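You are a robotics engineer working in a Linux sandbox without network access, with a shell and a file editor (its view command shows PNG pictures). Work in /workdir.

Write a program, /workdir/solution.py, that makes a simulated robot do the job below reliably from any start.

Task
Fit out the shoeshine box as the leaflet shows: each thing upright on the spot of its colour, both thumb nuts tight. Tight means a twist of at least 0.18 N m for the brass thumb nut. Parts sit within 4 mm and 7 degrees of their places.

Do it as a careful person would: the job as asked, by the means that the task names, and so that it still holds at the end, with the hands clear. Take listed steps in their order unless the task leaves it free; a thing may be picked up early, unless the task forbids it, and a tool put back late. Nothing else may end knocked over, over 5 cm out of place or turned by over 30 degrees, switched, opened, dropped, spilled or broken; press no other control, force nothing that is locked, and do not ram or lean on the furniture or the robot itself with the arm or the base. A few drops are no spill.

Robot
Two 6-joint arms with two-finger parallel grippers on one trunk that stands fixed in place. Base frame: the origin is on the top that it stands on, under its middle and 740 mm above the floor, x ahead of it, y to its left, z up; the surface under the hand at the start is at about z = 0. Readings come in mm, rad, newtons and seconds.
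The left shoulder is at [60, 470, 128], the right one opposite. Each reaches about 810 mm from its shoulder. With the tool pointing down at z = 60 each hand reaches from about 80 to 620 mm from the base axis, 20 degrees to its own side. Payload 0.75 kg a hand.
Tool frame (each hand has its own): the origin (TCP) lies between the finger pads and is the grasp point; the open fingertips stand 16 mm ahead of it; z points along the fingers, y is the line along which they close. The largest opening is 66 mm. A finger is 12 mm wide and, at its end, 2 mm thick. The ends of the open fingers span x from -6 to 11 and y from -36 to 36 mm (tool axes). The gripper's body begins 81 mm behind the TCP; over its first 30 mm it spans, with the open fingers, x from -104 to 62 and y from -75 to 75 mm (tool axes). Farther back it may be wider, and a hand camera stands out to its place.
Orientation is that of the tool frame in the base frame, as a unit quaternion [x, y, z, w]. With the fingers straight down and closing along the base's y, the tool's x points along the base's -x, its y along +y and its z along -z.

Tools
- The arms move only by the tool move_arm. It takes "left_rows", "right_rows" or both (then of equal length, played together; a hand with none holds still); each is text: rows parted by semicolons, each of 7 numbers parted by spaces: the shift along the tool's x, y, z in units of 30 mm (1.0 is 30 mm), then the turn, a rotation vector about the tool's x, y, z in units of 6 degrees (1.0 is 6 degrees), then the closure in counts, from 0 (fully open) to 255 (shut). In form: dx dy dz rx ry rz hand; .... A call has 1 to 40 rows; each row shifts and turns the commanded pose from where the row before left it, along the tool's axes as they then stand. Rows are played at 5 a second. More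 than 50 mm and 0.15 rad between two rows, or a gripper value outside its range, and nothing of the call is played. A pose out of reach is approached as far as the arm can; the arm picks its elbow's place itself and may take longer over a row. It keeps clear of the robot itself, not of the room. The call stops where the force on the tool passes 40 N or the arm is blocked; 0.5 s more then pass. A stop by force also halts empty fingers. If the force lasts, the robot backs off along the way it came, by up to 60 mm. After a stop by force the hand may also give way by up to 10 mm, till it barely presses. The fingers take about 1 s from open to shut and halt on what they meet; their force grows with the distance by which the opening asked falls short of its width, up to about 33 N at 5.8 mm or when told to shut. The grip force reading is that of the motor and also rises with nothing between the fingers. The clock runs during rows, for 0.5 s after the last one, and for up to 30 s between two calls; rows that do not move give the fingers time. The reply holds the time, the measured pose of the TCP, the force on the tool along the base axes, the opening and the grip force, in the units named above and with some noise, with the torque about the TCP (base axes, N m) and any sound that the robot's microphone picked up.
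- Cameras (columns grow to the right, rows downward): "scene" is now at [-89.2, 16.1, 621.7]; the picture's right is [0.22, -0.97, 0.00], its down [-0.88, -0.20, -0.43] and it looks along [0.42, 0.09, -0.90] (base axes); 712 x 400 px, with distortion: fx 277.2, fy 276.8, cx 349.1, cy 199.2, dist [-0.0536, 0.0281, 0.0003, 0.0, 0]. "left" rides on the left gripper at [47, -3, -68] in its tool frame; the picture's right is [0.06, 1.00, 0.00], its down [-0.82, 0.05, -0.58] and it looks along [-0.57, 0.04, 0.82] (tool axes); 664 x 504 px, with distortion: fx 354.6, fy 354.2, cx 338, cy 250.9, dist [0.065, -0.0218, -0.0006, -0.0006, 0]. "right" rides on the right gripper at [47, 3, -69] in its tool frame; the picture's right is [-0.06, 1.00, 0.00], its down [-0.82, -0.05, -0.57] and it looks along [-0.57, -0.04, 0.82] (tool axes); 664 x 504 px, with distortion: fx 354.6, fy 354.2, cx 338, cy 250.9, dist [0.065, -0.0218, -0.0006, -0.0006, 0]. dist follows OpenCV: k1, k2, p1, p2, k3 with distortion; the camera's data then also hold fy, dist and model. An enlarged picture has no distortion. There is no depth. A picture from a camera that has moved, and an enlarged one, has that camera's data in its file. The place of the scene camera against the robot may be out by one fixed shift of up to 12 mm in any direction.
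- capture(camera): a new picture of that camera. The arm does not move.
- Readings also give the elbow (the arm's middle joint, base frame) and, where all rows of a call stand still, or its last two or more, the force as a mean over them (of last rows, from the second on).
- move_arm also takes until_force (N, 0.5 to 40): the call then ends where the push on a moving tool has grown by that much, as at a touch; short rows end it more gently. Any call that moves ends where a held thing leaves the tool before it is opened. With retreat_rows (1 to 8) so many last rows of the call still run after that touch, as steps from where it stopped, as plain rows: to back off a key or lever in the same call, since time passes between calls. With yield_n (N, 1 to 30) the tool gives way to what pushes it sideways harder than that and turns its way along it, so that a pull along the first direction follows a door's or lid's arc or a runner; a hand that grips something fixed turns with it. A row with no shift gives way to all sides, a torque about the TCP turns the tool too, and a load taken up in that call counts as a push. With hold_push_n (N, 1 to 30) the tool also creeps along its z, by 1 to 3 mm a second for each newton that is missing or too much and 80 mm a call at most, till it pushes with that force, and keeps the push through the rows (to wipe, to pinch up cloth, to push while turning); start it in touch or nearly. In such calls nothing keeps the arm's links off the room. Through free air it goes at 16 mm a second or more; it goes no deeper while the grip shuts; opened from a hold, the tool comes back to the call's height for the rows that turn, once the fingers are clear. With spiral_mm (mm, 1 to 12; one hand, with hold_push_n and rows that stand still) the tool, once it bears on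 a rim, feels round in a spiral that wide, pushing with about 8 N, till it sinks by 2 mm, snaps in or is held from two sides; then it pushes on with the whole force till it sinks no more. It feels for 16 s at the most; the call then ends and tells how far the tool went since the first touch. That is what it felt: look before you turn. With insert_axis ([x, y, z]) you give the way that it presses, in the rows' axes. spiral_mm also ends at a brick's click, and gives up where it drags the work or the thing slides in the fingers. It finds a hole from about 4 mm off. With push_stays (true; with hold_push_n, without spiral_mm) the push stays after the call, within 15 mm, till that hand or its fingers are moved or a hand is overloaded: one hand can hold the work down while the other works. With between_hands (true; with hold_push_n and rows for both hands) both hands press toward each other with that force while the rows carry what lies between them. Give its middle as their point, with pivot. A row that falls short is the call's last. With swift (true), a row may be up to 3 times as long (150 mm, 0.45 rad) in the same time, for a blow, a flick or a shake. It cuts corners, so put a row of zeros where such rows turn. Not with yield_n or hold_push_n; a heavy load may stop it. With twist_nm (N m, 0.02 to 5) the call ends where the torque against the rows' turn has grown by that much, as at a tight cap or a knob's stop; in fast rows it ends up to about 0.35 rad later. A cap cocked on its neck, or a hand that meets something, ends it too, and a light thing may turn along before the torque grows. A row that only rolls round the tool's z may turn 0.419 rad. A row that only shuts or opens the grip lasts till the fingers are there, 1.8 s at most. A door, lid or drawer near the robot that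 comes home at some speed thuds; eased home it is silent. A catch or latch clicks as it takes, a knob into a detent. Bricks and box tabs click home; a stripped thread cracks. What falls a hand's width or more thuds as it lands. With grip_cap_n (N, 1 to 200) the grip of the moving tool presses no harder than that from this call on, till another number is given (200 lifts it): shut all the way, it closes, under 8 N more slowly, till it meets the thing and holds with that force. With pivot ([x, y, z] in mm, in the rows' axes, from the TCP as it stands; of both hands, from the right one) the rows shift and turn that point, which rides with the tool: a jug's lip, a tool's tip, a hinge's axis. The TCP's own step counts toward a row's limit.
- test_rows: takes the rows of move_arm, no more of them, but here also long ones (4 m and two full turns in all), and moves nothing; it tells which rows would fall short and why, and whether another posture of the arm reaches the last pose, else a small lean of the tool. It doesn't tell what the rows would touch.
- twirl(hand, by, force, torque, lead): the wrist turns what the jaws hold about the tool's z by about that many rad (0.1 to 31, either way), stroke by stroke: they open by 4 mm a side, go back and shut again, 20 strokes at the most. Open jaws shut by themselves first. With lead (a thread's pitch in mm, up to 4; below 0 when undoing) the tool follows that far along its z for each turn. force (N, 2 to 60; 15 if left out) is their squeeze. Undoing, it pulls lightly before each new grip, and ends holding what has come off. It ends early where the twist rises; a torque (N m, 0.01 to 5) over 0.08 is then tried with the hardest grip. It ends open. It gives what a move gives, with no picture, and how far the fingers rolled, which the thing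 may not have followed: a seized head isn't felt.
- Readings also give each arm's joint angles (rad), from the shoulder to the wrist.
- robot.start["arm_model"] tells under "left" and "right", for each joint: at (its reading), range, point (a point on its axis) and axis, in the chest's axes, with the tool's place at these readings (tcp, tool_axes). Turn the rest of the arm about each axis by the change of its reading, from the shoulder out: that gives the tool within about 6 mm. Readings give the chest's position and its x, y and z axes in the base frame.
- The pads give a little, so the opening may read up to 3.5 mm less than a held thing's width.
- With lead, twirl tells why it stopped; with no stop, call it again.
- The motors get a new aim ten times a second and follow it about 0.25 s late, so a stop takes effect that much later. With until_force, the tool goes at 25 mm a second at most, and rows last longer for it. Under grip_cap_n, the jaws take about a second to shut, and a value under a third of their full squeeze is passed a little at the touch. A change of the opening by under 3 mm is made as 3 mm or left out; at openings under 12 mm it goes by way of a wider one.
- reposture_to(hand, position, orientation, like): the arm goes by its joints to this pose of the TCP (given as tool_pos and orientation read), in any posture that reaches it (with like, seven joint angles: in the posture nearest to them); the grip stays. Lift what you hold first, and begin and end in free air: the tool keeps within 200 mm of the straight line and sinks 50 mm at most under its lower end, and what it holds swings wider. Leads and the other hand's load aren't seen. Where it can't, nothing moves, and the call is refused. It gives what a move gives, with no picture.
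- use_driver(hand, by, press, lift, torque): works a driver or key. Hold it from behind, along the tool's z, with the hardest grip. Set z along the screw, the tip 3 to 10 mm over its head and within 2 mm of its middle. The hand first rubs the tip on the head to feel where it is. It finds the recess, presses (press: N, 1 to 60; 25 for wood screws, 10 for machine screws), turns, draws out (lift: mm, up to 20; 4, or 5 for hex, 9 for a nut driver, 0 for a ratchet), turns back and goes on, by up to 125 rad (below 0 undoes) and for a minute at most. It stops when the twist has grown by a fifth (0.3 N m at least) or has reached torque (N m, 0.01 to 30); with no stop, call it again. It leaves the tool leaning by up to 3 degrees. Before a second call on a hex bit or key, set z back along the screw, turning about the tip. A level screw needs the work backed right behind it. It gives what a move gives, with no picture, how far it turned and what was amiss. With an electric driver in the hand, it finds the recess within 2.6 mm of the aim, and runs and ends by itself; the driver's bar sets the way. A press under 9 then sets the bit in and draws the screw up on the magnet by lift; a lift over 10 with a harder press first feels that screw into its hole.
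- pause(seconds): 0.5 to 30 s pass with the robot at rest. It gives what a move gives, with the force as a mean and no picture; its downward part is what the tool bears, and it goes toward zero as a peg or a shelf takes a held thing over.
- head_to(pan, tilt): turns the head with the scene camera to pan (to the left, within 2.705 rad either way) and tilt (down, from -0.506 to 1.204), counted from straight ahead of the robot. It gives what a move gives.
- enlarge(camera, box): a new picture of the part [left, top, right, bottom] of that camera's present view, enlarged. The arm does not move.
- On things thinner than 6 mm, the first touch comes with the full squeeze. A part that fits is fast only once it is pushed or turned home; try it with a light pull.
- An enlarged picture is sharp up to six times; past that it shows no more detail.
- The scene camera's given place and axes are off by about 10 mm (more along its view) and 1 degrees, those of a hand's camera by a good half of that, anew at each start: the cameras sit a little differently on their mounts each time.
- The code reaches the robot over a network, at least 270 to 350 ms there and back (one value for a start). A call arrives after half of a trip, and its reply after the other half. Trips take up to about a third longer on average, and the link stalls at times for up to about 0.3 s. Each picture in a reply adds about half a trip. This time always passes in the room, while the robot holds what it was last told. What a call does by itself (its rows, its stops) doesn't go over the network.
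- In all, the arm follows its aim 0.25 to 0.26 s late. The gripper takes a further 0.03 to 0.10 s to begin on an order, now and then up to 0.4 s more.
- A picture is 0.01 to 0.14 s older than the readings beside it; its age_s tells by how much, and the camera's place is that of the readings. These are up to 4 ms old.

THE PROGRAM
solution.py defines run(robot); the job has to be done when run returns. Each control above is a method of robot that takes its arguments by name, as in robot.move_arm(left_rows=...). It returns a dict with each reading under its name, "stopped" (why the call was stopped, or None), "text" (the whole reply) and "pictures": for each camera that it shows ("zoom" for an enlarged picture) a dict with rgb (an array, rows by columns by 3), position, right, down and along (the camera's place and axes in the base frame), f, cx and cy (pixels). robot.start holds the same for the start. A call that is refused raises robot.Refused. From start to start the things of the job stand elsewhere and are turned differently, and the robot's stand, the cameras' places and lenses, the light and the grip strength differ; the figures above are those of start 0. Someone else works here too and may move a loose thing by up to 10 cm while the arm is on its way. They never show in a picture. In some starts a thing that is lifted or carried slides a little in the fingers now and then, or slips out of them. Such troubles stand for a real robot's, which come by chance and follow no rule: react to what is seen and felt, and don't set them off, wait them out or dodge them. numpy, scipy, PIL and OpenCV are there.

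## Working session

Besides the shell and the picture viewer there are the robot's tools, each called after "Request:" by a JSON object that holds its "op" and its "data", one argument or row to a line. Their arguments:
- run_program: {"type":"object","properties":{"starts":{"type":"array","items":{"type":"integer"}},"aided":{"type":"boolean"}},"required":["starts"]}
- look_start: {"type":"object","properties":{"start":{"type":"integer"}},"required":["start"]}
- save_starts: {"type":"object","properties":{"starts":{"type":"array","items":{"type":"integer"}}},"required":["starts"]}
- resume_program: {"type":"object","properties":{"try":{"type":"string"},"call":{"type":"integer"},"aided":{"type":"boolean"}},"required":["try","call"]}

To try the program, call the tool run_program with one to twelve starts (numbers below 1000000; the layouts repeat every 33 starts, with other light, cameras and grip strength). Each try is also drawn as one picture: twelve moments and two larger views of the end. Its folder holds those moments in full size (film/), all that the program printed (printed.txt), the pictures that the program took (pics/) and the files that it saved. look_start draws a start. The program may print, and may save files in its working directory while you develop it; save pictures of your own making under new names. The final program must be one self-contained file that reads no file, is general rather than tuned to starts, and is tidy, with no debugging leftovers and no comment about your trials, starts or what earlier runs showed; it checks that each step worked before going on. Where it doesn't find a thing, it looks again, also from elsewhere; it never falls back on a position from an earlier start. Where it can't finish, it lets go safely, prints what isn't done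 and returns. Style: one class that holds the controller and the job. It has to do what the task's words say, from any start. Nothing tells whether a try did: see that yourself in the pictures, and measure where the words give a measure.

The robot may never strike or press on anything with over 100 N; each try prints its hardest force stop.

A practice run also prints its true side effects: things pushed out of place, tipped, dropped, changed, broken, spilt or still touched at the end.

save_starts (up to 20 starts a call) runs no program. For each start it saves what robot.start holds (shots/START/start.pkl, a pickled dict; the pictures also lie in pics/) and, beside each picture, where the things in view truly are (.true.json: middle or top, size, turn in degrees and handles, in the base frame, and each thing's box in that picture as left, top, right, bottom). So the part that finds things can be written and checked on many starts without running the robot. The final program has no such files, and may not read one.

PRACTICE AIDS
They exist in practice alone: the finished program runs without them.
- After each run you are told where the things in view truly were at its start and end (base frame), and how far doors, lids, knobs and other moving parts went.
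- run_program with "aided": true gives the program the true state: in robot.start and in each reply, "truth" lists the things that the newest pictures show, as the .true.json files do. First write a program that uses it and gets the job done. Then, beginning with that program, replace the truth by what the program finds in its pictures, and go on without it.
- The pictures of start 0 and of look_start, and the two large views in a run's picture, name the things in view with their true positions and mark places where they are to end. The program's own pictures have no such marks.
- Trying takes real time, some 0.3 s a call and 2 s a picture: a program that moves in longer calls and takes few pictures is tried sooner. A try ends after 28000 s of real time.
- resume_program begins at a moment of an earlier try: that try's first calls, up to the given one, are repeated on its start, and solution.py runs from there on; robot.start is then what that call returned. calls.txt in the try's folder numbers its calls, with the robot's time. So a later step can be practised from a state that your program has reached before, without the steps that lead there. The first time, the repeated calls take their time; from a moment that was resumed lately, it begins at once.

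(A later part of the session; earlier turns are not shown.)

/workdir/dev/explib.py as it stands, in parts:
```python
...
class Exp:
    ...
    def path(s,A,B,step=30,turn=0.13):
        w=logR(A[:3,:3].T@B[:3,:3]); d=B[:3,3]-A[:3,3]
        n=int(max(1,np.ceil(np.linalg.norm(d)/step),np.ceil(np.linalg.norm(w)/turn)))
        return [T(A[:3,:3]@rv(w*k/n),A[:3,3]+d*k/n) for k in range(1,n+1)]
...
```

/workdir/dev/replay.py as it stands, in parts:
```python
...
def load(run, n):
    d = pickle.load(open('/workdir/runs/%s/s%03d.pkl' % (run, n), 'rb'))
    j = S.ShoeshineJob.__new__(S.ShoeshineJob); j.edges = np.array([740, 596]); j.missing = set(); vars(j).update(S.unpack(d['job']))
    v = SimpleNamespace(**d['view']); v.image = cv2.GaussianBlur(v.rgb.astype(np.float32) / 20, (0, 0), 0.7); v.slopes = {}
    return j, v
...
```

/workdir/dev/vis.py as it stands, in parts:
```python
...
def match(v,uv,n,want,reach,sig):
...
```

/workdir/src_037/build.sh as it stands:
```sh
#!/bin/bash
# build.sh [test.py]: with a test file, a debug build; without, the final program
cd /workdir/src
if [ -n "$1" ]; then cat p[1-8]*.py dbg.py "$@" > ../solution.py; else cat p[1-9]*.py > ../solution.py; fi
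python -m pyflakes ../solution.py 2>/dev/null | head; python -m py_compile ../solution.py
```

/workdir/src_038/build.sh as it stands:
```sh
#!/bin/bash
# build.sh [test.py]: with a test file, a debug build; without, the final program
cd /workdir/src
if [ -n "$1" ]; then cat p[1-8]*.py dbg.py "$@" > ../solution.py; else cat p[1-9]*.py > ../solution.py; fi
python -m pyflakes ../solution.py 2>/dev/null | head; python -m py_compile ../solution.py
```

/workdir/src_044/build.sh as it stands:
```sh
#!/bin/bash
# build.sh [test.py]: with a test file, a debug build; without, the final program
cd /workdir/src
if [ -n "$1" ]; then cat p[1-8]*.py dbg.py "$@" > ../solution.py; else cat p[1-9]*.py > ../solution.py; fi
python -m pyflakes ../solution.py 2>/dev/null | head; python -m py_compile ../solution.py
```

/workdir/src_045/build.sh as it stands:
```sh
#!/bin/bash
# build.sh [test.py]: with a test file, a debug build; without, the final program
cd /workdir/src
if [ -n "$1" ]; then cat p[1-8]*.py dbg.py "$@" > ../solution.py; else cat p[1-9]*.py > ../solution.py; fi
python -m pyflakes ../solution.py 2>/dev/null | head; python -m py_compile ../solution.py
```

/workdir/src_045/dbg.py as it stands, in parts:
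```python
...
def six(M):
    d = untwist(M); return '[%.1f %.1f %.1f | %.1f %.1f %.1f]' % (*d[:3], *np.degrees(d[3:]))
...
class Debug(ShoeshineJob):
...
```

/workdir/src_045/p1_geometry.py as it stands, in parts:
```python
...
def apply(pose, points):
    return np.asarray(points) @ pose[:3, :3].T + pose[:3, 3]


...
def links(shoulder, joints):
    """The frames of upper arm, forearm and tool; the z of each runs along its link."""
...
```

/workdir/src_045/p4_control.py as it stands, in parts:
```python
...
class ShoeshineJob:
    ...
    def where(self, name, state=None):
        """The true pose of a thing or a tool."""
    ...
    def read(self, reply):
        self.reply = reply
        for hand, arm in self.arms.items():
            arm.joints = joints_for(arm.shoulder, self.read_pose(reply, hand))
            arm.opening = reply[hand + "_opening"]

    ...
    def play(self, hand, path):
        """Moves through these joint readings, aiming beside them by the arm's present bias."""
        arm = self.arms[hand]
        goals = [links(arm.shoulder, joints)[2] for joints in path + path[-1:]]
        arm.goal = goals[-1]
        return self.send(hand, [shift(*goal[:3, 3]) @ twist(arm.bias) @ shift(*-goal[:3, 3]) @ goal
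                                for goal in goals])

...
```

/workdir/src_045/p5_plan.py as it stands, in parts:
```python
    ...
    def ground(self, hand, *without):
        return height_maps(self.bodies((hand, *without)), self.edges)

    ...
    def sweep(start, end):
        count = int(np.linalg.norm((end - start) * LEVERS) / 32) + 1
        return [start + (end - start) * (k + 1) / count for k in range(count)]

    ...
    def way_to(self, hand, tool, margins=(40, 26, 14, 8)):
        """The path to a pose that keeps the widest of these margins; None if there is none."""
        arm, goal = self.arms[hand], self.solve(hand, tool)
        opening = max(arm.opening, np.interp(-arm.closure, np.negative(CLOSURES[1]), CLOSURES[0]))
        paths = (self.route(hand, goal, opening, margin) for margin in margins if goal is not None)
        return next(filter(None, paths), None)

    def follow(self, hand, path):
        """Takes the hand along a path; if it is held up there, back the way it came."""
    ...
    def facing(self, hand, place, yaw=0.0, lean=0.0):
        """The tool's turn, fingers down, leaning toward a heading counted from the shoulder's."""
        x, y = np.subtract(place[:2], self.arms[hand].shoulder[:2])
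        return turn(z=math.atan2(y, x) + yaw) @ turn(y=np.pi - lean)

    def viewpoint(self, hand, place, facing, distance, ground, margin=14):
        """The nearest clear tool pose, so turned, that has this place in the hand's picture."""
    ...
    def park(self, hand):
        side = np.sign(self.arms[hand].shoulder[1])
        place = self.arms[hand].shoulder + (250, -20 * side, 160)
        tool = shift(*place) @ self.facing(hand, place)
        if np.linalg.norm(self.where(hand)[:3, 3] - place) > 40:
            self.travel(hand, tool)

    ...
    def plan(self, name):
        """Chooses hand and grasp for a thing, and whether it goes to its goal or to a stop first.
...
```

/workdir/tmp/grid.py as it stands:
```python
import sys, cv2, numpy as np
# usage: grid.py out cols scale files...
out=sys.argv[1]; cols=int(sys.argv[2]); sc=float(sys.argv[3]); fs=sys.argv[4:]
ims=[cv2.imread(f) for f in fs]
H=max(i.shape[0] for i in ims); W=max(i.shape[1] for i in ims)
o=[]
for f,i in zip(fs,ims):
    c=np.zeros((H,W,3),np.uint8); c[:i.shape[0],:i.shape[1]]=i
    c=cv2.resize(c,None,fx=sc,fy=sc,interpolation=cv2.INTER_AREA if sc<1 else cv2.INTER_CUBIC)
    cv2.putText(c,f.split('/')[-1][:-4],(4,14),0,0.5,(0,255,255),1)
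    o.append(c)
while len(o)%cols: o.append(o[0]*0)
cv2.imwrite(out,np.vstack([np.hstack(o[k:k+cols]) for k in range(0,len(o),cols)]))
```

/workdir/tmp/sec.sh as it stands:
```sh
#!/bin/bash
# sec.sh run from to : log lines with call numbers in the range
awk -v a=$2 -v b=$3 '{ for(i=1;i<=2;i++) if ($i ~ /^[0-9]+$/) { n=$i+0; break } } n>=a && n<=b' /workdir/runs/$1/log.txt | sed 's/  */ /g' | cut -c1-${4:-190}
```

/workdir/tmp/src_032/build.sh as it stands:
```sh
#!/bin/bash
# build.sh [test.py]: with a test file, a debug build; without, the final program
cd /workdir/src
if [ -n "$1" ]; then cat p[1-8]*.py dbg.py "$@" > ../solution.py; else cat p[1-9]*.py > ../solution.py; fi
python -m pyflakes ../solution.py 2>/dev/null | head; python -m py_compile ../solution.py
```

```bash
cd /workdir; echo 121; tmp/sec.sh 045_start121 100 157 215 | grep -v "sees box: True  0.[89]" | grep -v "in hand"; echo; echo 113; tmp/sec.sh 045_start113 150 252 200 | grep -v "sees box: True  0.[89]" | grep -v "in hand"
```

```text
121
 100 left sees short divider 1: True 0.98 n164 s4.2 [-2.1 0.1 -3.1 | 0.2 4.4 -0.1] OFF -2.2 1.5 -0.6 yaw 0.2
 100 left sees box: True 0.92 n398 s1.2 OFF -2.1 1.5 -0.7 yaw 0.5
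 101 scene sees box: True 0.94 n840 s0.8 OFF -2.0 1.5 -0.7 yaw 0.5
 101 scene sees short divider 1: True 0.81 n34 s1.2 OFF -2.2 1.4 -0.3 yaw 0.2
 103 align 1.6/0.1(-0) 0.8/2.5(0)
 104 left sees short divider 1: True 0.97 n164 s0.6 OFF -2.6 2.5 0.3 yaw 0.7
 104 left sees box: True 0.88 n353 s0.5 // 0.88 n353 s0.1 [-0.1 -0.2 -0.0 | -0.0 0.0 0.0] OFF -2.2 1.6 -0.7 yaw 0.5
 105 scene sees box: True 0.95 n742 s0.7 OFF -2.2 1.5 -0.7 yaw 0.5
 105 scene sees short divider 1: None OFF -2.6 1.4 0.3 yaw 0.7
 108 shuffle 1.0/-0.0 f [-2.0, 5.3, -0.4]
 109 left sees short divider 1: True 0.94 n161 s0.2 OFF -1.9 1.6 -0.3 yaw 0.6
 109 left sees box: True 0.85 n333 s0.9 // 0.85 n333 s0.7 [0.1 0.2 -0.1 | -0.0 0.0 0.0] OFF -2.0 1.4 -0.7 yaw 0.5
 110 scene sees box: True 0.95 n754 s0.7 OFF -2.0 1.4 -0.7 yaw 0.5
 110 scene sees short divider 1: None OFF -1.9 1.6 -0.2 yaw 0.6
 112 shuffle 0.3/0.1 f [-0.8, 1.5, 0.4]
 113 left sees short divider 1: True 0.97 n151 s0.9 OFF -2.1 1.7 0.1 yaw 0.5
 113 left sees box: True 0.92 n321 s0.8 OFF -1.9 1.4 -0.7 yaw 0.5
 114 scene sees box: True 0.95 n731 s1.0 OFF -1.9 1.4 -0.7 yaw 0.5
 114 scene sees short divider 1: None OFF -2.1 1.7 0.0 yaw 0.5
 115 shuffle 0.3/1.8 f [0.4, 1.5, 1.5]
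 116 left sees short divider 1: True 0.99 n140 s0.3 OFF -2.3 2.0 -0.1 yaw 0.6
 116 left sees box: True 0.91 n309 s1.0 OFF -2.2 1.6 -0.7 yaw 0.5
 117 scene sees box: True 0.95 n723 s0.8 OFF -2.2 1.5 -0.8 yaw 0.5
 117 scene sees short divider 1: None OFF -2.3 1.9 -0.1 yaw 0.6
 120 shuffle 0.6/-0.5 f [0.3, -0.1, 1.5]
 122 lower True 0.6/1.5(2) 0.5/0.8(3) 0.6/-0.5(4) f [-0.3, -0.3, 4.0]
 123 opening 13.0 -> 13.7 force 0.0
 126 left sees box: True 0.84 n629 s1.2 // 0.84 n629 s1.0 [-0.1 -0.2 0.3 | 0.0 -0.0 -0.1] OFF -2.4 1.7 -0.8 yaw 0.4
 126 left sees short divider 1: True 0.86 n91 s1.3 // 0.87 n91 s0.7 [-1.6 0.3 0.1 | -0.1 -0.1 -0.0] // 0.77 n101 s1.6 [-1.1 5.5 4.3 | 3.4 -0.7 0.4] OFF -4.1 2.0 0.8 yaw 0.5
 127 scene sees box: True 0.95 n1015 s0.9 OFF -2.3 1.6 -0.8 yaw 0.5
 127 scene sees short divider 1: True 0.81 n50 s1.9 [0.1 -0.3 -0.2 | 0.0 0.0 -0.1] // 0.82 n73 s0.9 [2.0 -0.5 0.0 | -0.1 -0.1 -0.0] // 0.98 n58 s1.3 [0.2 -3.6 2.3 | -4.3 -0.3 0.0] OFF -3.7 -0.0 3.0 yaw 0.5
STOPOVER short divider 1 [336.5 26.3 14.1 | -4.4 -0.3 7.5]
 129 scene sees box: True 0.94 n1017 s0.6 OFF -2.2 1.5 -0.8 yaw 0.5
 129 scene sees short divider 1: True 0.95 n90 s0.5 OFF -3.3 -0.2 2.7 yaw 0.5
== 129 t327 PLAN short divider 1 right cost 1.1 direct True grasp [-23.9 0.0 40.8 | 0.0 160.5 0.0]
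 132 right sees box: True 0.92 n586 s0.5 OFF -2.4 1.4 -0.8 yaw 0.4
 132 right sees short divider 1: True 0.85 n83 s1.3 // 0.90 n82 s1.0 [1.1 0.2 -1.4 | 0.1 -0.1 -0.1] OFF -2.1 -0.1 1.0 yaw 0.4
 133 opening 17.0 -> 17.2 force 0.1
 135 right sees short divider 1: True 1.00 n108 s3.4 [-0.2 2.3 -0.6 | 2.6 -0.0 -0.0] OFF -2.4 1.1 0.3 yaw 0.4
 137 align 1.5/-9.3(0) 0.5/-0.8(1)
 141 lower True 0.5/28.2(1) 1.3/22.4(2) 0.9/15.0(2) 1.1/7.0(3) 1.0/0.2(2) f [-0.9, -2.2, 1.8]
 142 opening 0.0 -> 3.9 force 32.7
 144 scene sees box: False 0.36 n424 s1.6 [0.1 -0.7 -0.2 | -0.0 -0.0 -0.0] OFF -0.4 6.4 -12.8 yaw 0.4
 149 lower True 8.1/13.8(-9) 1.8/5.7(2) 1.5/3.5(1) 1.2/1.0(1) 1.0/0.9(-2) 1.4/-0.0(3) f [2.3, 8.5, 2.7]
 150 opening 13.0 -> 13.7 force 0.0
TROUBLE 151 the short divider 1 sticks in the box
RECOVER 151
 152 opening 19.7 -> 19.9 force 0.0
 154 opening 66.0 -> 65.5 force 0.1
 157 scene sees box: True 0.94 n1130 s3.7 [-0.5 -0.0 -0.0 | 0.0 0.0 -0.3] OFF -2.0 1.7 -0.8 yaw 1.2
 157 scene sees short divider 1: True 1.00 n51 s0.8 OFF -2.4 1.7 0.3 yaw -0.0
ACCEPTED {'short divider 1'}
== 157 t396 PLAN short divider 2 left cost 3.0 direct True grasp [-25.6 0.0 41.0 | 0.0 150.8 0.0]

113
 150 scene sees box: True 0.94 n85 s1.8 [-0.4 0.4 0.0 | 0.0 0.0 -0.1] OFF -3.2 0.3 -0.6 yaw -0.0
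 150 scene sees short divider 1: None OFF -5.6 0.0 1.1 yaw 0.2
 154 align 4.6/-6.1(1) 1.5/-5.3(-1) 1.7/-2.8(-1) 0.4/0.9(-1)
 155 left sees short divider 1: True 0.97 n58 s0.8 OFF -4.6 0.2 1.1 yaw -0.1
 155 left sees box: True 0.82 n322 s1.5 // 0.81 n322 s1.4 [-0.0 0.2 0.2 | 0.0 0.0 0.1] OFF -3.3 0.3 -0.6 yaw 0.1
 156 scene sees box: True 0.96 n195 s0.8 OFF -3.2 0.3 -0.6 yaw 0.0
 156 scene sees short divider 1: None OFF -4.7 0.2 0.9 yaw -0.1
 159 shuffle 1.0/0.9 f [-1.2, 8.1, -0.2]
 160 left sees short divider 1: True 1.00 n42 s0.9 OFF -5.1 0.8 -0.0 yaw 0.1
 160 left sees box: True 0.74 n300 s1.0 // 0.75 n300 s0.9 [0.1 -0.1 -0.0 | 0.0 0.0 0.1] OFF -3.4 0.1 -0.6 yaw 0.1
 161 scene sees box: True 0.98 n256 s0.9 OFF -3.5 0.2 -0.6 yaw 0.0
 161 scene sees short divider 1: None OFF -5.2 0.7 0.0 yaw 0.1
 163 shuffle 0.9/-3.2 f [-1.1, 3.4, -0.4]
 164 left sees short divider 1: True 0.89 n64 s4.2 [2.5 -0.1 3.0 | 0.2 -3.9 -0.2] // 0.77 n28 s3.2 [0.3 0.1 7.9 | 0.2 0.3 0.1] // 0.69 n31 s1.5 [7.3 0.3 7.0 | 0.6 -0.1 0.1] OFF -4.6 0.1 3.6 yaw -0.3
 164 left sees box: True 0.91 n283 s1.3 OFF -3.6 -0.0 -0.6 yaw 0.0
 165 scene sees box: True 0.98 n401 s0.9 OFF -3.5 0.0 -0.6 yaw 0.0
 165 scene sees short divider 1: None OFF -4.6 0.1 3.7 yaw -0.3
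 167 left sees short divider 1: True 0.95 n62 s1.9 [-0.8 -0.1 -0.7 | 0.0 1.9 -0.1] OFF -4.8 0.5 3.0 yaw -0.5
 167 left sees box: True 0.74 n309 s1.6 [-0.5 -0.0 0.1 | 0.0 0.0 -0.1] // 0.74 n308 s1.0 [-0.5 -0.0 0.1 | 0.0 0.0 -0.1] OFF -3.6 0.4 -0.6 yaw -0.0
 168 scene sees box: True 0.98 n273 s1.1 OFF -3.7 0.5 -0.6 yaw -0.1
 168 scene sees short divider 1: None OFF -4.8 0.5 1.9 yaw -0.5
 171 align 2.5/3.8(-0) 1.1/2.7(-1) 0.7/3.2(-1)
 172 left sees short divider 1: True 0.92 n64 s1.0 OFF -4.9 0.0 2.4 yaw -0.1
 172 left sees box: True 0.81 n319 s0.7 // 0.83 n318 s0.5 [-0.1 -0.1 -0.0 | 0.0 0.0 0.1] OFF -3.8 0.6 -0.6 yaw -0.0
 173 scene sees box: True 0.92 n139 s1.5 OFF -3.6 0.7 -0.6 yaw -0.1
 173 scene sees short divider 1: None OFF -4.8 0.0 1.4 yaw -0.1
 176 shuffle 0.5/-4.6 f [-0.1, -0.2, -1.1]
 177 left sees short divider 1: True 0.94 n63 s2.3 [0.3 -0.2 1.2 | 0.2 -0.9 -0.2] OFF -4.1 -0.4 3.3 yaw -0.4
 177 left sees box: True 0.90 n286 s0.9 OFF -3.7 0.6 -0.6 yaw -0.1
 178 scene sees box: True 0.98 n282 s0.8 OFF -3.7 0.6 -0.6 yaw -0.1
 178 scene sees short divider 1: None OFF -4.2 -0.5 3.5 yaw -0.4
 180 shuffle 0.8/0.7 f [-0.1, 2.5, -0.5]
 181 left sees short divider 1: True 0.82 n83 s3.8 [2.4 -0.1 2.5 | 0.1 -3.6 -0.3] // 0.66 n52 s2.6 [-4.2 0.0 1.0 | 0.3 7.3 0.1] // 0.79 n57 s1.5 [-3.5 -0.1 9.8 | 0.3 0.1 0.1] OFF -4.2 0.4 6.1 yaw -0.4
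 181 left sees box: True 0.91 n272 s1.0 OFF -3.5 0.7 -0.6 yaw -0.1
 182 scene sees box: True 0.96 n283 s0.9 OFF -3.6 0.7 -0.6 yaw -0.1
 182 scene sees short divider 1: None OFF -4.3 0.4 5.2 yaw -0.4
 184 left sees short divider 1: True 0.81 n87 s2.4 [-0.5 -0.4 -0.1 | -0.1 1.0 -0.4] // 0.96 n87 s1.1 [-3.6 -0.5 -2.3 | -0.3 4.1 -0.2] OFF -5.2 -0.7 3.7 yaw -0.6
 184 left sees box: True 0.81 n293 s1.1 // 0.80 n295 s0.9 [0.3 0.0 0.1 | 0.0 -0.0 0.1] OFF -3.7 0.5 -0.6 yaw -0.1
 185 scene sees box: True 0.95 n202 s0.9 OFF -3.6 0.5 -0.6 yaw -0.1
 185 scene sees short divider 1: None OFF -5.2 -0.6 2.5 yaw -0.6
 188 align 3.8/9.2(1) 3.8/-1.8(-0) 0.5/3.3(-0)
 189 left sees short divider 1: True 0.99 n64 s3.2 [-0.9 0.6 -0.7 | 0.3 0.7 0.5] OFF -6.5 0.4 2.4 yaw -0.6
 189 left sees box: True 0.84 n323 s1.0 // 0.85 n324 s1.0 [-0.0 -0.0 0.1 | 0.0 0.0 0.1] OFF -3.7 0.6 -0.6 yaw -0.1
 190 scene sees box: True 0.93 n137 s1.1 OFF -3.6 0.7 -0.6 yaw -0.1
 190 scene sees short divider 1: None OFF -6.5 0.4 2.3 yaw -0.6
 192 shuffle 0.4/1.2 f [-0.1, -2.4, -0.3]
 193 left sees short divider 1: True 0.96 n66 s1.4 OFF -5.8 -0.0 1.6 yaw -0.3
 193 left sees box: True 0.76 n293 s1.0 // 0.77 n292 s0.8 [-0.1 -0.2 0.1 | 0.0 0.0 0.0] OFF -3.8 0.8 -0.6 yaw -0.1
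 194 scene sees box: True 0.95 n233 s0.8 OFF -3.8 0.7 -0.6 yaw -0.1
 194 scene sees short divider 1: None OFF -6.9 -0.1 1.6 yaw -0.3
 197 shuffle 0.7/0.1 f [-0.1, -0.4, 1.3]
 198 left sees short divider 1: False 0.58 n70 s4.3 [2.5 0.4 1.6 | -0.1 -3.8 0.4] // 0.56 n30 s2.7 [-2.2 0.1 -0.3 | 0.3 8.2 0.0] // 0.59 n37 s1.4 [1.1 -0.0 -3.3 | 0.1 10.6 -0.2] OFF -7.2 0.2 -2.9 yaw 
TROUBLE 198 the short divider 1 has turned in the fingers
RECOVER 198
SET ASIDE 198
PRESENT 200
 202 scene sees left fingers: None 
 202 scene sees short divider 1: True 0.93 n94 s1.9 [5.8 0.4 1.5 | 0.2 -5.7 0.4] OFF -3.3 0.7 0.6 yaw -0.5
 203 left sees short divider 1: True 0.93 n70 s1.8 [0.1 0.1 -0.3 | -0.5 0.0 -0.1] OFF -3.5 0.4 0.3 yaw -0.6
 205 left sees short divider 1: True 0.87 n83 s1.7 [0.5 0.3 -0.2 | 0.2 -0.2 0.1] // 0.90 n104 s2.3 [5.8 0.0 3.3 | 0.8 -4.5 -0.7] // 0.88 n108 s1.0 [7.0 0.0 3.0 | 0.7 -4.7 -0.8] OFF -3.0 0.3 -0.2 yaw 0
 205 left sees holder: True 0.52 n315 s2.9 [-1.4 0.0 -0.2 | -0.0 0.1 0.0] // 0.84 n383 s1.2 [-2.7 -3.8 0.2 | -0.0 -0.0 0.3] OFF -3.7 1.4 0.1 yaw 0.2
 206 scene sees holder: True 0.94 n706 s1.0 OFF -3.5 1.2 0.1 yaw 0.2
 206 scene sees short divider 1: True 0.99 n169 s2.8 [-0.8 -0.2 -0.0 | 0.1 0.2 0.1] OFF -2.8 0.9 0.7 yaw 0.1
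 209 align 1.2/0.2(1) 1.1/-2.4(2) 0.5/-0.5(2)
 210 left sees short divider 1: True 0.97 n73 s1.5 OFF -3.2 0.7 0.5 yaw 0.1
 210 left sees holder: True 0.85 n506 s1.2 // 0.84 n505 s0.6 [0.4 -0.4 -0.1 | -0.0 0.0 -0.0] OFF -3.5 0.9 0.1 yaw 0.2
 211 scene sees holder: True 0.93 n624 s0.8 OFF -3.3 0.9 0.1 yaw 0.2
 211 scene sees short divider 1: True 0.99 n167 s1.5 [-0.1 -0.0 -0.2 | 0.1 0.1 0.0] OFF -2.9 0.7 0.4 yaw 0.1
 213 shuffle 1.2/0.4 f [-0.2, 0.2, 2.5]
 214 left sees short divider 1: True 0.86 n79 s0.8 // 0.93 n81 s1.2 [-2.7 -0.2 1.1 | -0.0 0.4 0.1] // 0.77 n93 s2.5 [-0.1 -1.9 13.5 | 0.8 -8.6 -1.6] OFF -2.8 1.0 0.7 yaw -0.6
 214 left sees holder: True 0.79 n518 s1.9 [0.3 0.7 0.1 | 0.0 0.0 0.0] // 0.79 n517 s0.8 [0.4 0.7 0.1 | 0.0 0.0 0.0] OFF -2.6 0.7 0.1 yaw 0.2
 215 scene sees holder: True 0.93 n625 s0.7 OFF -2.5 0.8 0.1 yaw 0.2
 215 scene sees short divider 1: True 0.99 n136 s3.7 [0.4 -0.1 -0.6 | 0.0 0.2 -0.1] OFF -2.8 0.6 0.2 yaw 0.3
 216 shuffle 1.3/0.9 f [-0.1, -0.2, 3.1]
 218 lower True 1.3/2.9(3) 1.4/1.1(3) 2.1/-0.1(4) f [-0.8, 0.6, 3.6]
 219 opening 13.0 -> 13.9 force 0.1
 223 scene sees box: True 0.92 n1213 s0.6 OFF -3.6 0.6 -0.6 yaw -0.2
 223 scene sees long divider: True 0.35 n257 s1.8 [-0.1 0.1 0.1 | 0.0 0.0 0.0] // 0.85 n253 s1.9 [-0.5 3.6 0.0 | -0.0 -0.0 1.8] // 0.92 n258 s1.3 [0.3 -2.7 5.3 | -3.5 -2.6 -0.0] OFF -0.3 0.5 -5.4 yaw 
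REVOKED {'long divider'}
== 223 t556 PLAN long divider right cost 0.2 direct True grasp [11.4 -0.0 38.8 | -180.0 0.0 0.0]
 225 right sees box: True 0.93 n695 s0.7 OFF -3.9 0.6 -0.6 yaw -0.3
 225 right sees long divider: True 0.42 n150 s1.4 // 0.93 n120 s1.5 [-3.8 -3.4 0.1 | 0.0 0.0 -1.8] OFF -4.1 4.2 -5.4 yaw -0.2
 226 opening 17.0 -> 17.6 force 0.0
 228 right sees long divider: True 0.76 n155 s1.2 // 0.76 n155 s0.7 [0.7 0.3 0.2 | -0.0 0.0 0.1] OFF -3.8 3.6 -5.2 yaw -0.1
 230 align 3.4/1.8(2) 1.4/1.0(2)
 234 lower True 1.4/30.0(2) 0.8/17.7(2) 0.5/7.8(1) 1.0/2.9(2) 1.4/-0.6(0) f [-0.7, -3.4, 0.5]
 235 opening 0.0 -> 3.7 force 33.0
 237 scene sees box: False 0.39 n931 s4.7 [-0.6 -1.7 -0.5 | -0.1 0.0 0.1] OFF -0.9 3.6 -2.6 yaw -0.3
 240 lower True 6.4/11.3(-8) 1.2/1.6(2) 1.2/1.4(4) 1.3/-0.1(1) f [-0.6, -1.9, 1.1]
 241 opening 13.0 -> 13.9 force 0.0
TROUBLE 242 the long divider sticks in the box
RECOVER 242
 243 opening 19.9 -> 19.8 force 0.1
 245 opening 66.0 -> 66.0 force 0.1
 246 opening 19.9 -> 19.8 force 0.1
 248 opening 66.0 -> 66.0 force 0.1
 252 scene sees box: True 0.92 n1214 s3.5 [0.2 -0.1 -0.0 | -0.0 -0.0 0.2] OFF -4.2 0.6 -0.6 yaw -0.1
 252 scene sees long divider: True 0.94 n267 s2.8 [3.7 -0.8 -0.0 | 0.2 0.0 -0.3] OFF -4.7 0.8 0.7 yaw 0.0
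ACCEPTED {'long divider'}
== 252 t613 PLAN short divider 1 left cost 3.4 direct True grasp [-27.4 0.0 40.7 | 0.0 141.0 0.0]
```

```bash
cd /workdir; echo 119; tmp/sec.sh 045_start119 700 784 200 | grep -v "sees box: True  0.[89]" | head -50; echo; echo 123; tmp/sec.sh 045_start123 630 668 200 | grep -v "sees box: True  0.[89]" | grep -v "in hand" | tail -32; echo 114; tmp/sec.sh 045_start114 143 152 250
```

```text
119
 703 lower True 0.4/27.0(2) 0.2/14.5(3) 0.4/5.7(3) 0.3/2.7(4) 1.4/-0.4(2) f [0.0, 0.9, 2.1]
 704 opening 0.0 -> 43.5 force 29.7
 706 left sees footrest: True 0.82 n421 s4.4 [0.5 3.1 1.0 | 0.4 -5.1 0.5] // 0.82 n421 s3.4 [0.5 3.1 1.0 | 0.4 -5.1 0.5] // 0.82 n422 s2.4 [0.5 3.1 1.0 | 0.3 -5.1 0.5] OFF -5.5 0.9 0.6 yaw -0.1
 in hand [-16.5 -3.0 4.1 | -0.4 18.0 -0.9] opening 43.2
 708 left sees footrest: True 0.17 n423 s2.2 [0.4 -0.1 0.7 | -0.0 -2.4 -0.0] // 0.35 n441 s5.4 [7.9 -0.8 2.7 | -0.5 -23.3 0.3] // 0.82 n391 s2.7 [4.0 0.3 4.9 | -0.3 -28.7 1.5] OFF -4.6 0.8 -0.4 yaw -0
TROUBLE 708 the footrest has turned in the fingers
RECOVER 708
SET ASIDE 708
PRESENT 710
 712 scene sees left fingers: None 
 712 scene sees footrest: True 0.98 n155 s0.5 OFF -4.0 0.2 0.5 yaw -0.4
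 713 left sees footrest: True 0.92 n391 s2.2 [0.2 0.1 -0.4 | -0.0 -0.1 0.2] OFF -4.5 0.1 0.3 yaw -0.1
PRESENT 713
 715 scene sees left fingers: None 
 715 scene sees footrest: True 0.97 n160 s0.3 OFF -4.6 0.6 0.4 yaw -0.3
 716 left sees footrest: True 0.93 n391 s1.6 [0.4 0.1 -0.2 | -0.0 -0.1 0.2] OFF -5.0 0.2 1.0 yaw 0.0
PRESENT 716
 718 scene sees left fingers: None 
 718 scene sees footrest: True 0.97 n162 s0.5 OFF -4.3 0.9 0.4 yaw -0.1
 719 left sees footrest: True 0.93 n391 s1.5 OFF -4.7 0.5 0.9 yaw 0.2
 725 lower True 0.0/62.2(2) 2.4/37.7(1) 1.2/29.4(2) 1.3/18.7(1) 0.5/8.7(1) 1.5/0.6(-1) f [-1.5, 6.9, -0.6]
 726 opening 51.0 -> 52.2 force 0.0
 732 scene seeks footrest/0: 
 guesses | 
 NOT FOUND footrest 
 733 scene sees box: True 0.91 n649 s0.6 OFF -4.6 0.2 -0.6 yaw -0.3
RECOVER 733
 734 opening 58.2 -> 58.2 force 0.0
 736 opening 66.0 -> 66.0 force 0.0
 739 right sees right fingers: True 0.96 n91 s1.1 
 739 right sees box: True 0.94 n298 s1.3 OFF -4.5 0.3 -0.6 yaw -0.3
 739 right seeks footrest/0: 0.53@124,-84 0.44@96,-92 0.43@92,-88 0.39@144,-164 0.33@164,-100
 guesses | 0.91 n56 s6.0 [- // 0.47 n32 s1.1 [4 // 0.56 n55 s3.1 [7 // 0.18 n137 s1.7 [ // 0.09 n149 s1.9 [
 NOT FOUND footrest 0.91 n56 s6.0 [-3.8 -11.7 0.0 | -0.0 -0.0 12.4] // 0.47 n32 s1.1 [4.9 -4.7 0.0 | 0.0 -0.0 0.1] // 0.56 n55 s3.1 [7.5 10.3 0.0 | 0.0 0.0 -3.0] // 0.18 n137 s1.7 [-1.8 -7.8 -0.0 | 0.
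 741 right sees right fingers: True 0.99 n86 s0.9 
 741 right sees box: True 0.95 n222 s1.6 [0.3 -0.0 -0.1 | -0.0 -0.0 0.0] OFF -4.6 0.2 -0.6 yaw -0.3
 741 right seeks footrest/0: 
 guesses | 
 NOT FOUND footrest 
 743 right sees right fingers: True 1.00 n89 s0.4 
 743 right sees box: True 0.91 n25 s2.9 [-0.5 -0.6 0.5 | -0.0 0.1 0.0] OFF -4.4 0.5 -0.6 yaw -0.3
 743 right seeks footrest/0: 
 guesses | 
 NOT FOUND footrest 
 745 right sees right fingers: True 0.99 n91 s0.4 
 745 right sees box: True 0.96 n73 s0.6 OFF -4.4 0.5 -0.6 yaw -0.3
 745 right seeks footrest/0: 0.93@112,-84 0.73@116,-80 0.57@108,-116 0.55@108,-52 0.53@136,-156
 guesses 1.86 | 0.94 n178 s2.1 [
 745 right sees footrest: True 0.94 n178 s2.1 [-5.4 0.9 0.1 | -0.0 0.1 -4.2] OFF -3.8 0.5 -0.2 yaw -0.2
== 746 t1729 PLAN footrest right cost 1.3 direct True grasp [-14.1 0.0 20.8 | -177.4 0.0 30.5]

123
 635 right sees nut 2: True 0.92 n105 s1.0 OFF -1.6 2.4 0.3
 635 right sees box: True 0.96 n195 s1.1 OFF -2.9 1.7 -0.8 yaw 0.3
 636 scene sees box: True 0.93 n624 s0.6 OFF -2.8 1.7 -0.8 yaw 0.3
 638 right sees nut 2: True 0.94 n103 s0.3 OFF -1.8 1.8 0.3
 638 right sees box: True 0.96 n200 s0.6 OFF -2.8 1.6 -0.8 yaw 0.3
 639 scene sees box: True 0.93 n602 s0.4 OFF -2.8 1.6 -0.8 yaw 0.3
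 641 align 2.1/7.3(2) 0.6/-0.0(2)
 642 right sees nut 2: True 0.93 n103 s0.2 OFF -1.8 1.6 0.6
 642 right sees box: True 0.93 n193 s0.6 OFF -2.9 1.4 -0.8 yaw 0.4
 643 scene sees box: True 0.94 n618 s0.4 OFF -2.8 1.5 -0.8 yaw 0.3
 645 shuffle 0.7/1.5 f [1.7, 2.7, 8.4]
 646 right sees nut 2: True 0.95 n100 s0.7 OFF -2.4 1.7 1.0
 646 right sees box: True 0.95 n187 s1.3 OFF -3.1 1.4 -0.8 yaw 0.2
 647 scene sees box: True 0.94 n649 s0.7 OFF -3.0 1.4 -0.8 yaw 0.2
 648 opening 44.0 -> 44.0 force 0.1
 650 right sees box: True 0.24 n92 s2.6 [0.9 2.4 -0.0 | 0.0 -0.0 0.3] // 0.97 n114 s4.8 [-3.1 12.7 0.1 | -0.1 -0.0 6.5] OFF -2.1 1.7 -0.8 yaw 0.7
 650 right sees nut 2: True 0.88 n105 s0.6 // 0.88 n104 s0.6 [0.1 -0.1 -0.1 | 0.1 0.0 -0.0] OFF -1.5 1.6 0.9
TROUBLE 650 the nut 2 is not between the fingers
RECOVER 650
 651 opening 50.8 -> 51.6 force 0.1
 653 opening 66.0 -> 65.6 force 0.0
 656 scene sees box: True 0.93 n630 s1.1 OFF -2.4 1.6 -0.8 yaw 0.7
== 656 t1564 PLAN nut 2 right cost 0.7 direct True grasp [-0.1 -0.3 19.8 | 155.9 90.0 -0.0]
 658 opening 44.0 -> 44.8 force 0.0
 660 right sees box: True 0.92 n96 s0.7 OFF -2.1 1.3 -0.8 yaw 0.7
 660 right sees nut 2: True 0.92 n83 s1.0 OFF -1.5 1.5 0.8
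 661 align 0.6/-0.5(2)
 662 opening 0.0 -> 27.5 force 21.9
 665 opening 44.0 -> 44.0 force 0.0
 667 right sees box: True 1.00 n62 s0.7 OFF -2.5 1.6 -0.8 yaw 0.6
 667 right sees nut 2: True 0.92 n98 s1.6 [0.2 0.1 0.2 | 0.0 0.0 0.0] OFF -1.8 1.5 1.0
 668 align 0.8/-0.1(3)
114
 143 left sees box: True 0.84 n641 s0.9 // 0.84 n641 s0.6 [-0.1 0.3 0.1 | 0.0 0.0 0.0] OFF 3.0 -3.4 -0.6 yaw -0.8
 143 left sees short divider 1: True 0.90 n116 s1.6 [-2.0 -0.6 -0.0 | 0.1 -0.0 0.1] OFF 2.4 -1.7 0.9 yaw -0.5
 144 scene sees box: True 0.88 n434 s0.5 // 0.87 n434 s0.0 [0.1 -0.2 0.0 | 0.0 0.0 -0.0] OFF 3.0 -3.4 -0.6 yaw -0.8
 144 scene sees short divider 1: True 0.80 n65 s1.4 // 0.94 n62 s0.4 [1.2 -0.1 -0.0 | 0.0 0.0 -0.1] OFF 2.5 -2.9 0.9 yaw -0.6
DONE short divider 1 [-0.2 -0.1 -0.0 | 0.1 -0.0 0.2]
 146 scene sees box: True 0.88 n436 s0.2 // 0.88 n436 s0.1 [-0.0 -0.0 -0.0 | -0.0 -0.0 -0.0] OFF 3.0 -3.4 -0.6 yaw -0.8
== 146 t349 PLAN short divider 2 left cost 0.6 direct True grasp [-31.1 0.0 40.0 | 0.0 170.3 0.0]
148 move_arm None left hand out of reach, approached as far as the arm can: row 4 (row 4: joint 5 at its end (1 is at the shoulder); short by 5.0 mm and 0.0 rad)
TROUBLE 150 the left arm stopped on its way: out of reach
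RECOVER 150
```

```bash
cd /workdir; python - <<'E'
import re,glob,collections
c=collections.defaultdict(list)
for f in sorted(glob.glob('runs/03[78]_*/log.txt')+glob.glob('runs/04[45]_*/log.txt')):
    name=None; L=open(f).read().split('\n')
    for i,l in enumerate(L):
        m=re.match(r'== \d+ t\d+ PLAN (.*?) (left|right) cost',l)
        if m: name=re.sub(r' \d','',m[1])
        m=re.match(r'\s*(\d+) lower (True|False) (.*) f \[',l)
        if m and i and 'shuffle' in L[i-1]:
            h=float(m[3].split()[-1].split('/')[1].split('(')[0]); c[name].append(h)
            if m[2]=='False' or h>1.5: print(f,name,l[:170])
for k,v in c.items(): print(k,len(v),max(v),min(v))
E
```

```text
runs/038_start24/log.txt bar   575 lower False 1.1/3.9(1) 1.1/3.3(5) 1.1/3.1(10) 1.5/2.9(14) f [0.6, -0.4, 14.3]
runs/045_start117/log.txt short divider   218 lower False 1.2/3.2(3) 1.1/3.2(6) 1.2/3.1(8) 1.6/3.3(10) f [-3.2, 5.1, 10.5]
runs/045_start121/log.txt short divider   246 lower False 0.8/10.1(10) 1.5/6.4(10) 1.6/5.5(15) 2.8/3.2(16) 2.9/3.2(18) 3.1/3.2(19) 3.3/3.2(22) f [-9.5, 13.8, 21.5]
long divider 49 0.3 -0.9
short divider 117 3.3 -1.3
bar 45 2.9 0.0
footrest 42 1.5 0.3
```

```bash
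cd /workdir; tmp/sec.sh 045_start123 612 635 200 | grep -v "sees box: True  0.[89]" | head -30; sed -n '644,651p' runs/045_start123/calls.txt; python tmp/grid.py tmp/a.png 2 0.6 runs/045_start123/v646_right.jpg runs/045_start123/v650_right.jpg runs/045_start123/v647_scene.jpg runs/045_start123/v656_scene.jpg
cat > tmp/q.py <<'E'
import sys; sys.path.insert(0,'/workdir/dev')
from replay import *
for n in (646,650):
    j,v=load('045_start123',n); a=j.arms['right']; print(n,a.joints,'tool',six(j.where('right')),'aim',six(a.aim),'read',six(links(a.shoulder,a.joints)[2]),a.bias, 'nut',j.where('nut 2')[:3,3])
E
python tmp/q.py
```

```text
 612 right sees nut 2: True 0.95 n61 s0.6 OFF -2.0 3.6 0.0
 613 opening 41.5 -> 42.1 force 0.1
 615 right sees nut 2: True 0.88 n83 s0.8 // 0.90 n83 s0.3 [0.6 -0.1 -0.1 | -0.0 0.0 -0.0] OFF -1.4 3.5 0.0
 618 align 1.1/2.7(2) 1.5/-4.1(-0) 0.7/-1.1(-0)
 622 lower True 0.7/19.0(-0) 2.9/10.8(2) 1.0/2.8(2) 1.2/0.9(3) 1.4/-3.8(2) f [-6.0, -3.7, 1.5]
 623 opening 0.0 -> 27.3 force 22.2
 625 right sees nut 2: True 0.90 n103 s2.0 [-0.3 1.9 -0.1 | -0.2 -0.1 0.1] // 0.89 n101 s1.1 [-0.2 2.0 -0.1 | -0.1 -0.3 0.1] // 0.51 n96 s3.2 [0.0 0.4 -2.0 | 23.5 -0.9 -0.1] OFF -1.9 3.2 0.1
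 in hand [-1.6 -4.8 0.2 | -0.3 0.2 -105.3] opening 27.3
 627 right sees nut 2: True 0.92 n104 s0.2 OFF -2.1 1.8 0.6
 in hand [-1.6 -4.8 0.3 | -0.4 0.0 -105.3] opening 27.3
 627 right sees box: True 0.97 n192 s0.6 OFF -2.7 1.4 -0.8 yaw 0.4
 628 scene sees box: True 0.93 n575 s0.4 OFF -2.7 1.5 -0.8 yaw 0.3
 630 align 1.0/0.5(2) 0.4/1.8(2)
 631 right sees nut 2: True 0.95 n103 s0.2 OFF -1.9 2.1 0.4
 in hand [-1.7 -4.8 0.3 | -0.5 0.1 -105.3] opening 27.3
 631 right sees box: True 0.95 n196 s0.9 OFF -2.6 1.7 -0.8 yaw 0.4
 632 scene sees box: True 0.93 n611 s0.5 OFF -2.6 1.6 -0.8 yaw 0.4
 634 shuffle 1.5/6.5 f [1.9, 2.1, 6.6]
 635 right sees nut 2: True 0.92 n105 s1.0 OFF -1.6 2.4 0.3
 in hand [-1.7 -5.0 0.1 | -1.0 0.0 -105.3] opening 27.0
 635 right sees box: True 0.96 n195 s1.1 OFF -2.9 1.7 -0.8 yaw 0.3
644 1538.7 s move_arm
645 1544.4 s move_arm
646 1544.7 s capture
647 1545.5 s enlarge
648 1547.7 s move_arm
649 1550.0 s move_arm
650 1550.3 s capture
651 1552.5 s move_arm
646 [ 0.98  0.55  1.12 -0.01  1.45 -0.08] tool [319.0 -86.0 158.0 | -89.4 155.2 0.1] aim [320.9 -86.0 162.2 | -90.0 154.4 -0.2] read [321.4 -87.7 158.9 | -89.9 154.4 -0.2] [-0.59  1.59  5.65  0.    0.   -0.  ] nut [314.46 -93.37 142.13]
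650 [ 0.98  0.56  1.12 -0.02  1.46 -2.68] tool [320.2 -88.6 156.4 | 173.7 44.7 1.2] aim [320.9 -86.0 162.2 | -173.3 -47.8 -2.1] read [322.6 -90.4 157.3 | 173.4 45.5 2.0] [-0.59  1.59  5.65  0.    0.   -0.  ] nut [314.5  -93.58 142.  ]
```

View /workdir/tmp/a.png

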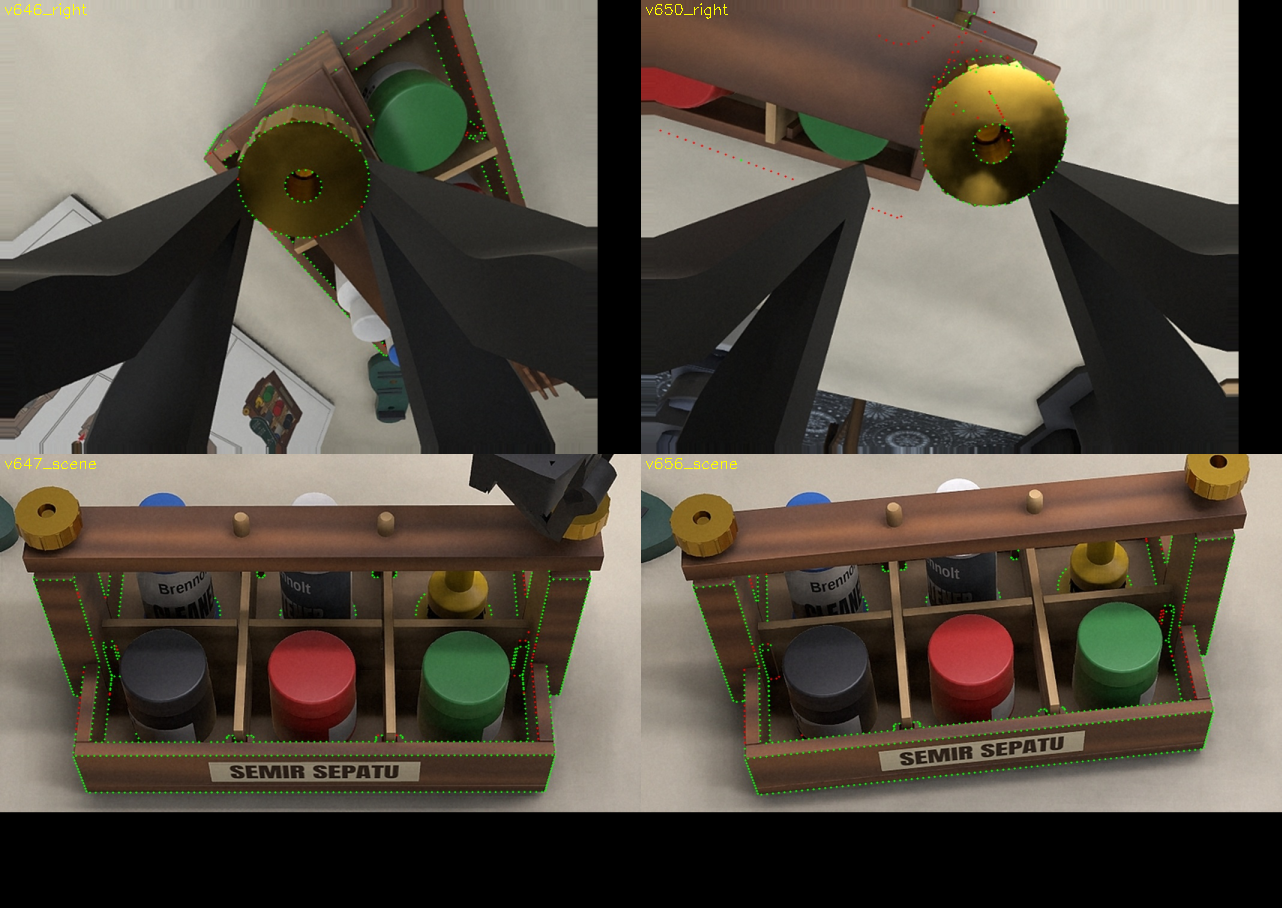

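```bash
cd /workdir/src; cat > t13.py <<'E'
def run(robot):
    j = Debug(robot); hand = 'left'; arm = j.arms[hand]
    j.park(hand); print(arm.joints, j.reply['left_joint angles'])
    for base in ([-0.07, -0.1, 1.3, 0.0], [-0.5, 0.1, 0.9, 0.1], [-1.7, -0.5, 1.25, 0.3]):
        j.follow(hand, j.sweep(arm.joints, np.array(base + [1.85, 0.0])))
        for q in np.arange(1.9, 2.21, 0.05):
            ok = j.play(hand, [np.array(base + [q, 0.0])])
            print(round(q, 2), ok, arm.joints, j.reply['left_joint angles'], [l for l in j.reply['text'].split('\n') if 'reach' in l])
            if not ok: break
E
./build.sh t13.py; cd /workdir; cat > tmp/j5.py <<'E'
import sys; sys.path.insert(0,'/workdir/dev')
from replay import *
j,v=load('045_start114',146)
p=j.plan('short divider 2'); print(p.hand,p.cost)
name='short divider 2'; hand='left'
f=j.where(name)@p.grasp; f[:3,3]=0
place=apply(j.where(name),(0,0,22)); print(place)
for t in [f]+[j.facing(hand,place,y,l) for y,l in ((0, 0.1), (0, 0.35), (0.9, 0.3), (-0.9, 0.3), (0, -0.25), (0, 0.6))]:
    tool=j.viewpoint(hand,place,t,190,j.ground(hand))
    if tool is None: print('none'); continue
    path=j.way_to(hand,tool)
    if path is None: print('no path'); continue
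    print(j.arms[hand].joints, j.arms[hand].in_step); print(np.array(path)[[0,1,2,3,4,5,6,38,39,40,41,42,43,44,45,-1] if len(path)>46 else slice(None)]); break
E
python tmp/j5.py; sed -n '146,151p' runs/045_start114/calls.txt
```

```text
left 0.6223193015193723
[198.34 261.29  34.04]
none
none
[-1.08  0.35  1.49 -0.01  1.23 -0.02] True
[[-1.08  0.33  1.45 -0.01  1.3  -0.02]
 [-1.08  0.32  1.39 -0.01  1.36 -0.02]
 [-1.08  0.31  1.34 -0.01  1.42 -0.02]
 [-1.08  0.31  1.27 -0.01  1.49 -0.02]
 [-1.08  0.31  1.2  -0.01  1.56 -0.02]
 [-1.08  0.31  1.2  -0.01  1.56 -0.02]
 [-1.08  0.35  1.17 -0.01  1.56 -0.02]
 [-1.59 -0.48  1.24  0.22  2.1  -0.51]
 [-1.59 -0.52  1.27  0.22  2.1  -0.51]
 [-1.59 -0.56  1.31  0.22  2.1  -0.51]
 [-1.59 -0.6   1.35  0.22  2.1  -0.51]
 [-1.59 -0.63  1.39  0.22  2.1  -0.51]
 [-1.59 -0.67  1.42  0.22  2.1  -0.51]
 [-1.59 -0.71  1.46  0.22  2.1  -0.51]
 [-1.59 -0.75  1.5   0.22  2.1  -0.51]
 [-1.54 -1.04  2.21  0.17  1.72 -0.55]]
146 353.1 s enlarge
147 363.1 s move_arm
148 364.9 s move_arm
149 373.7 s move_arm
150 375.7 s move_arm
151 376.9 s reposture_to
```

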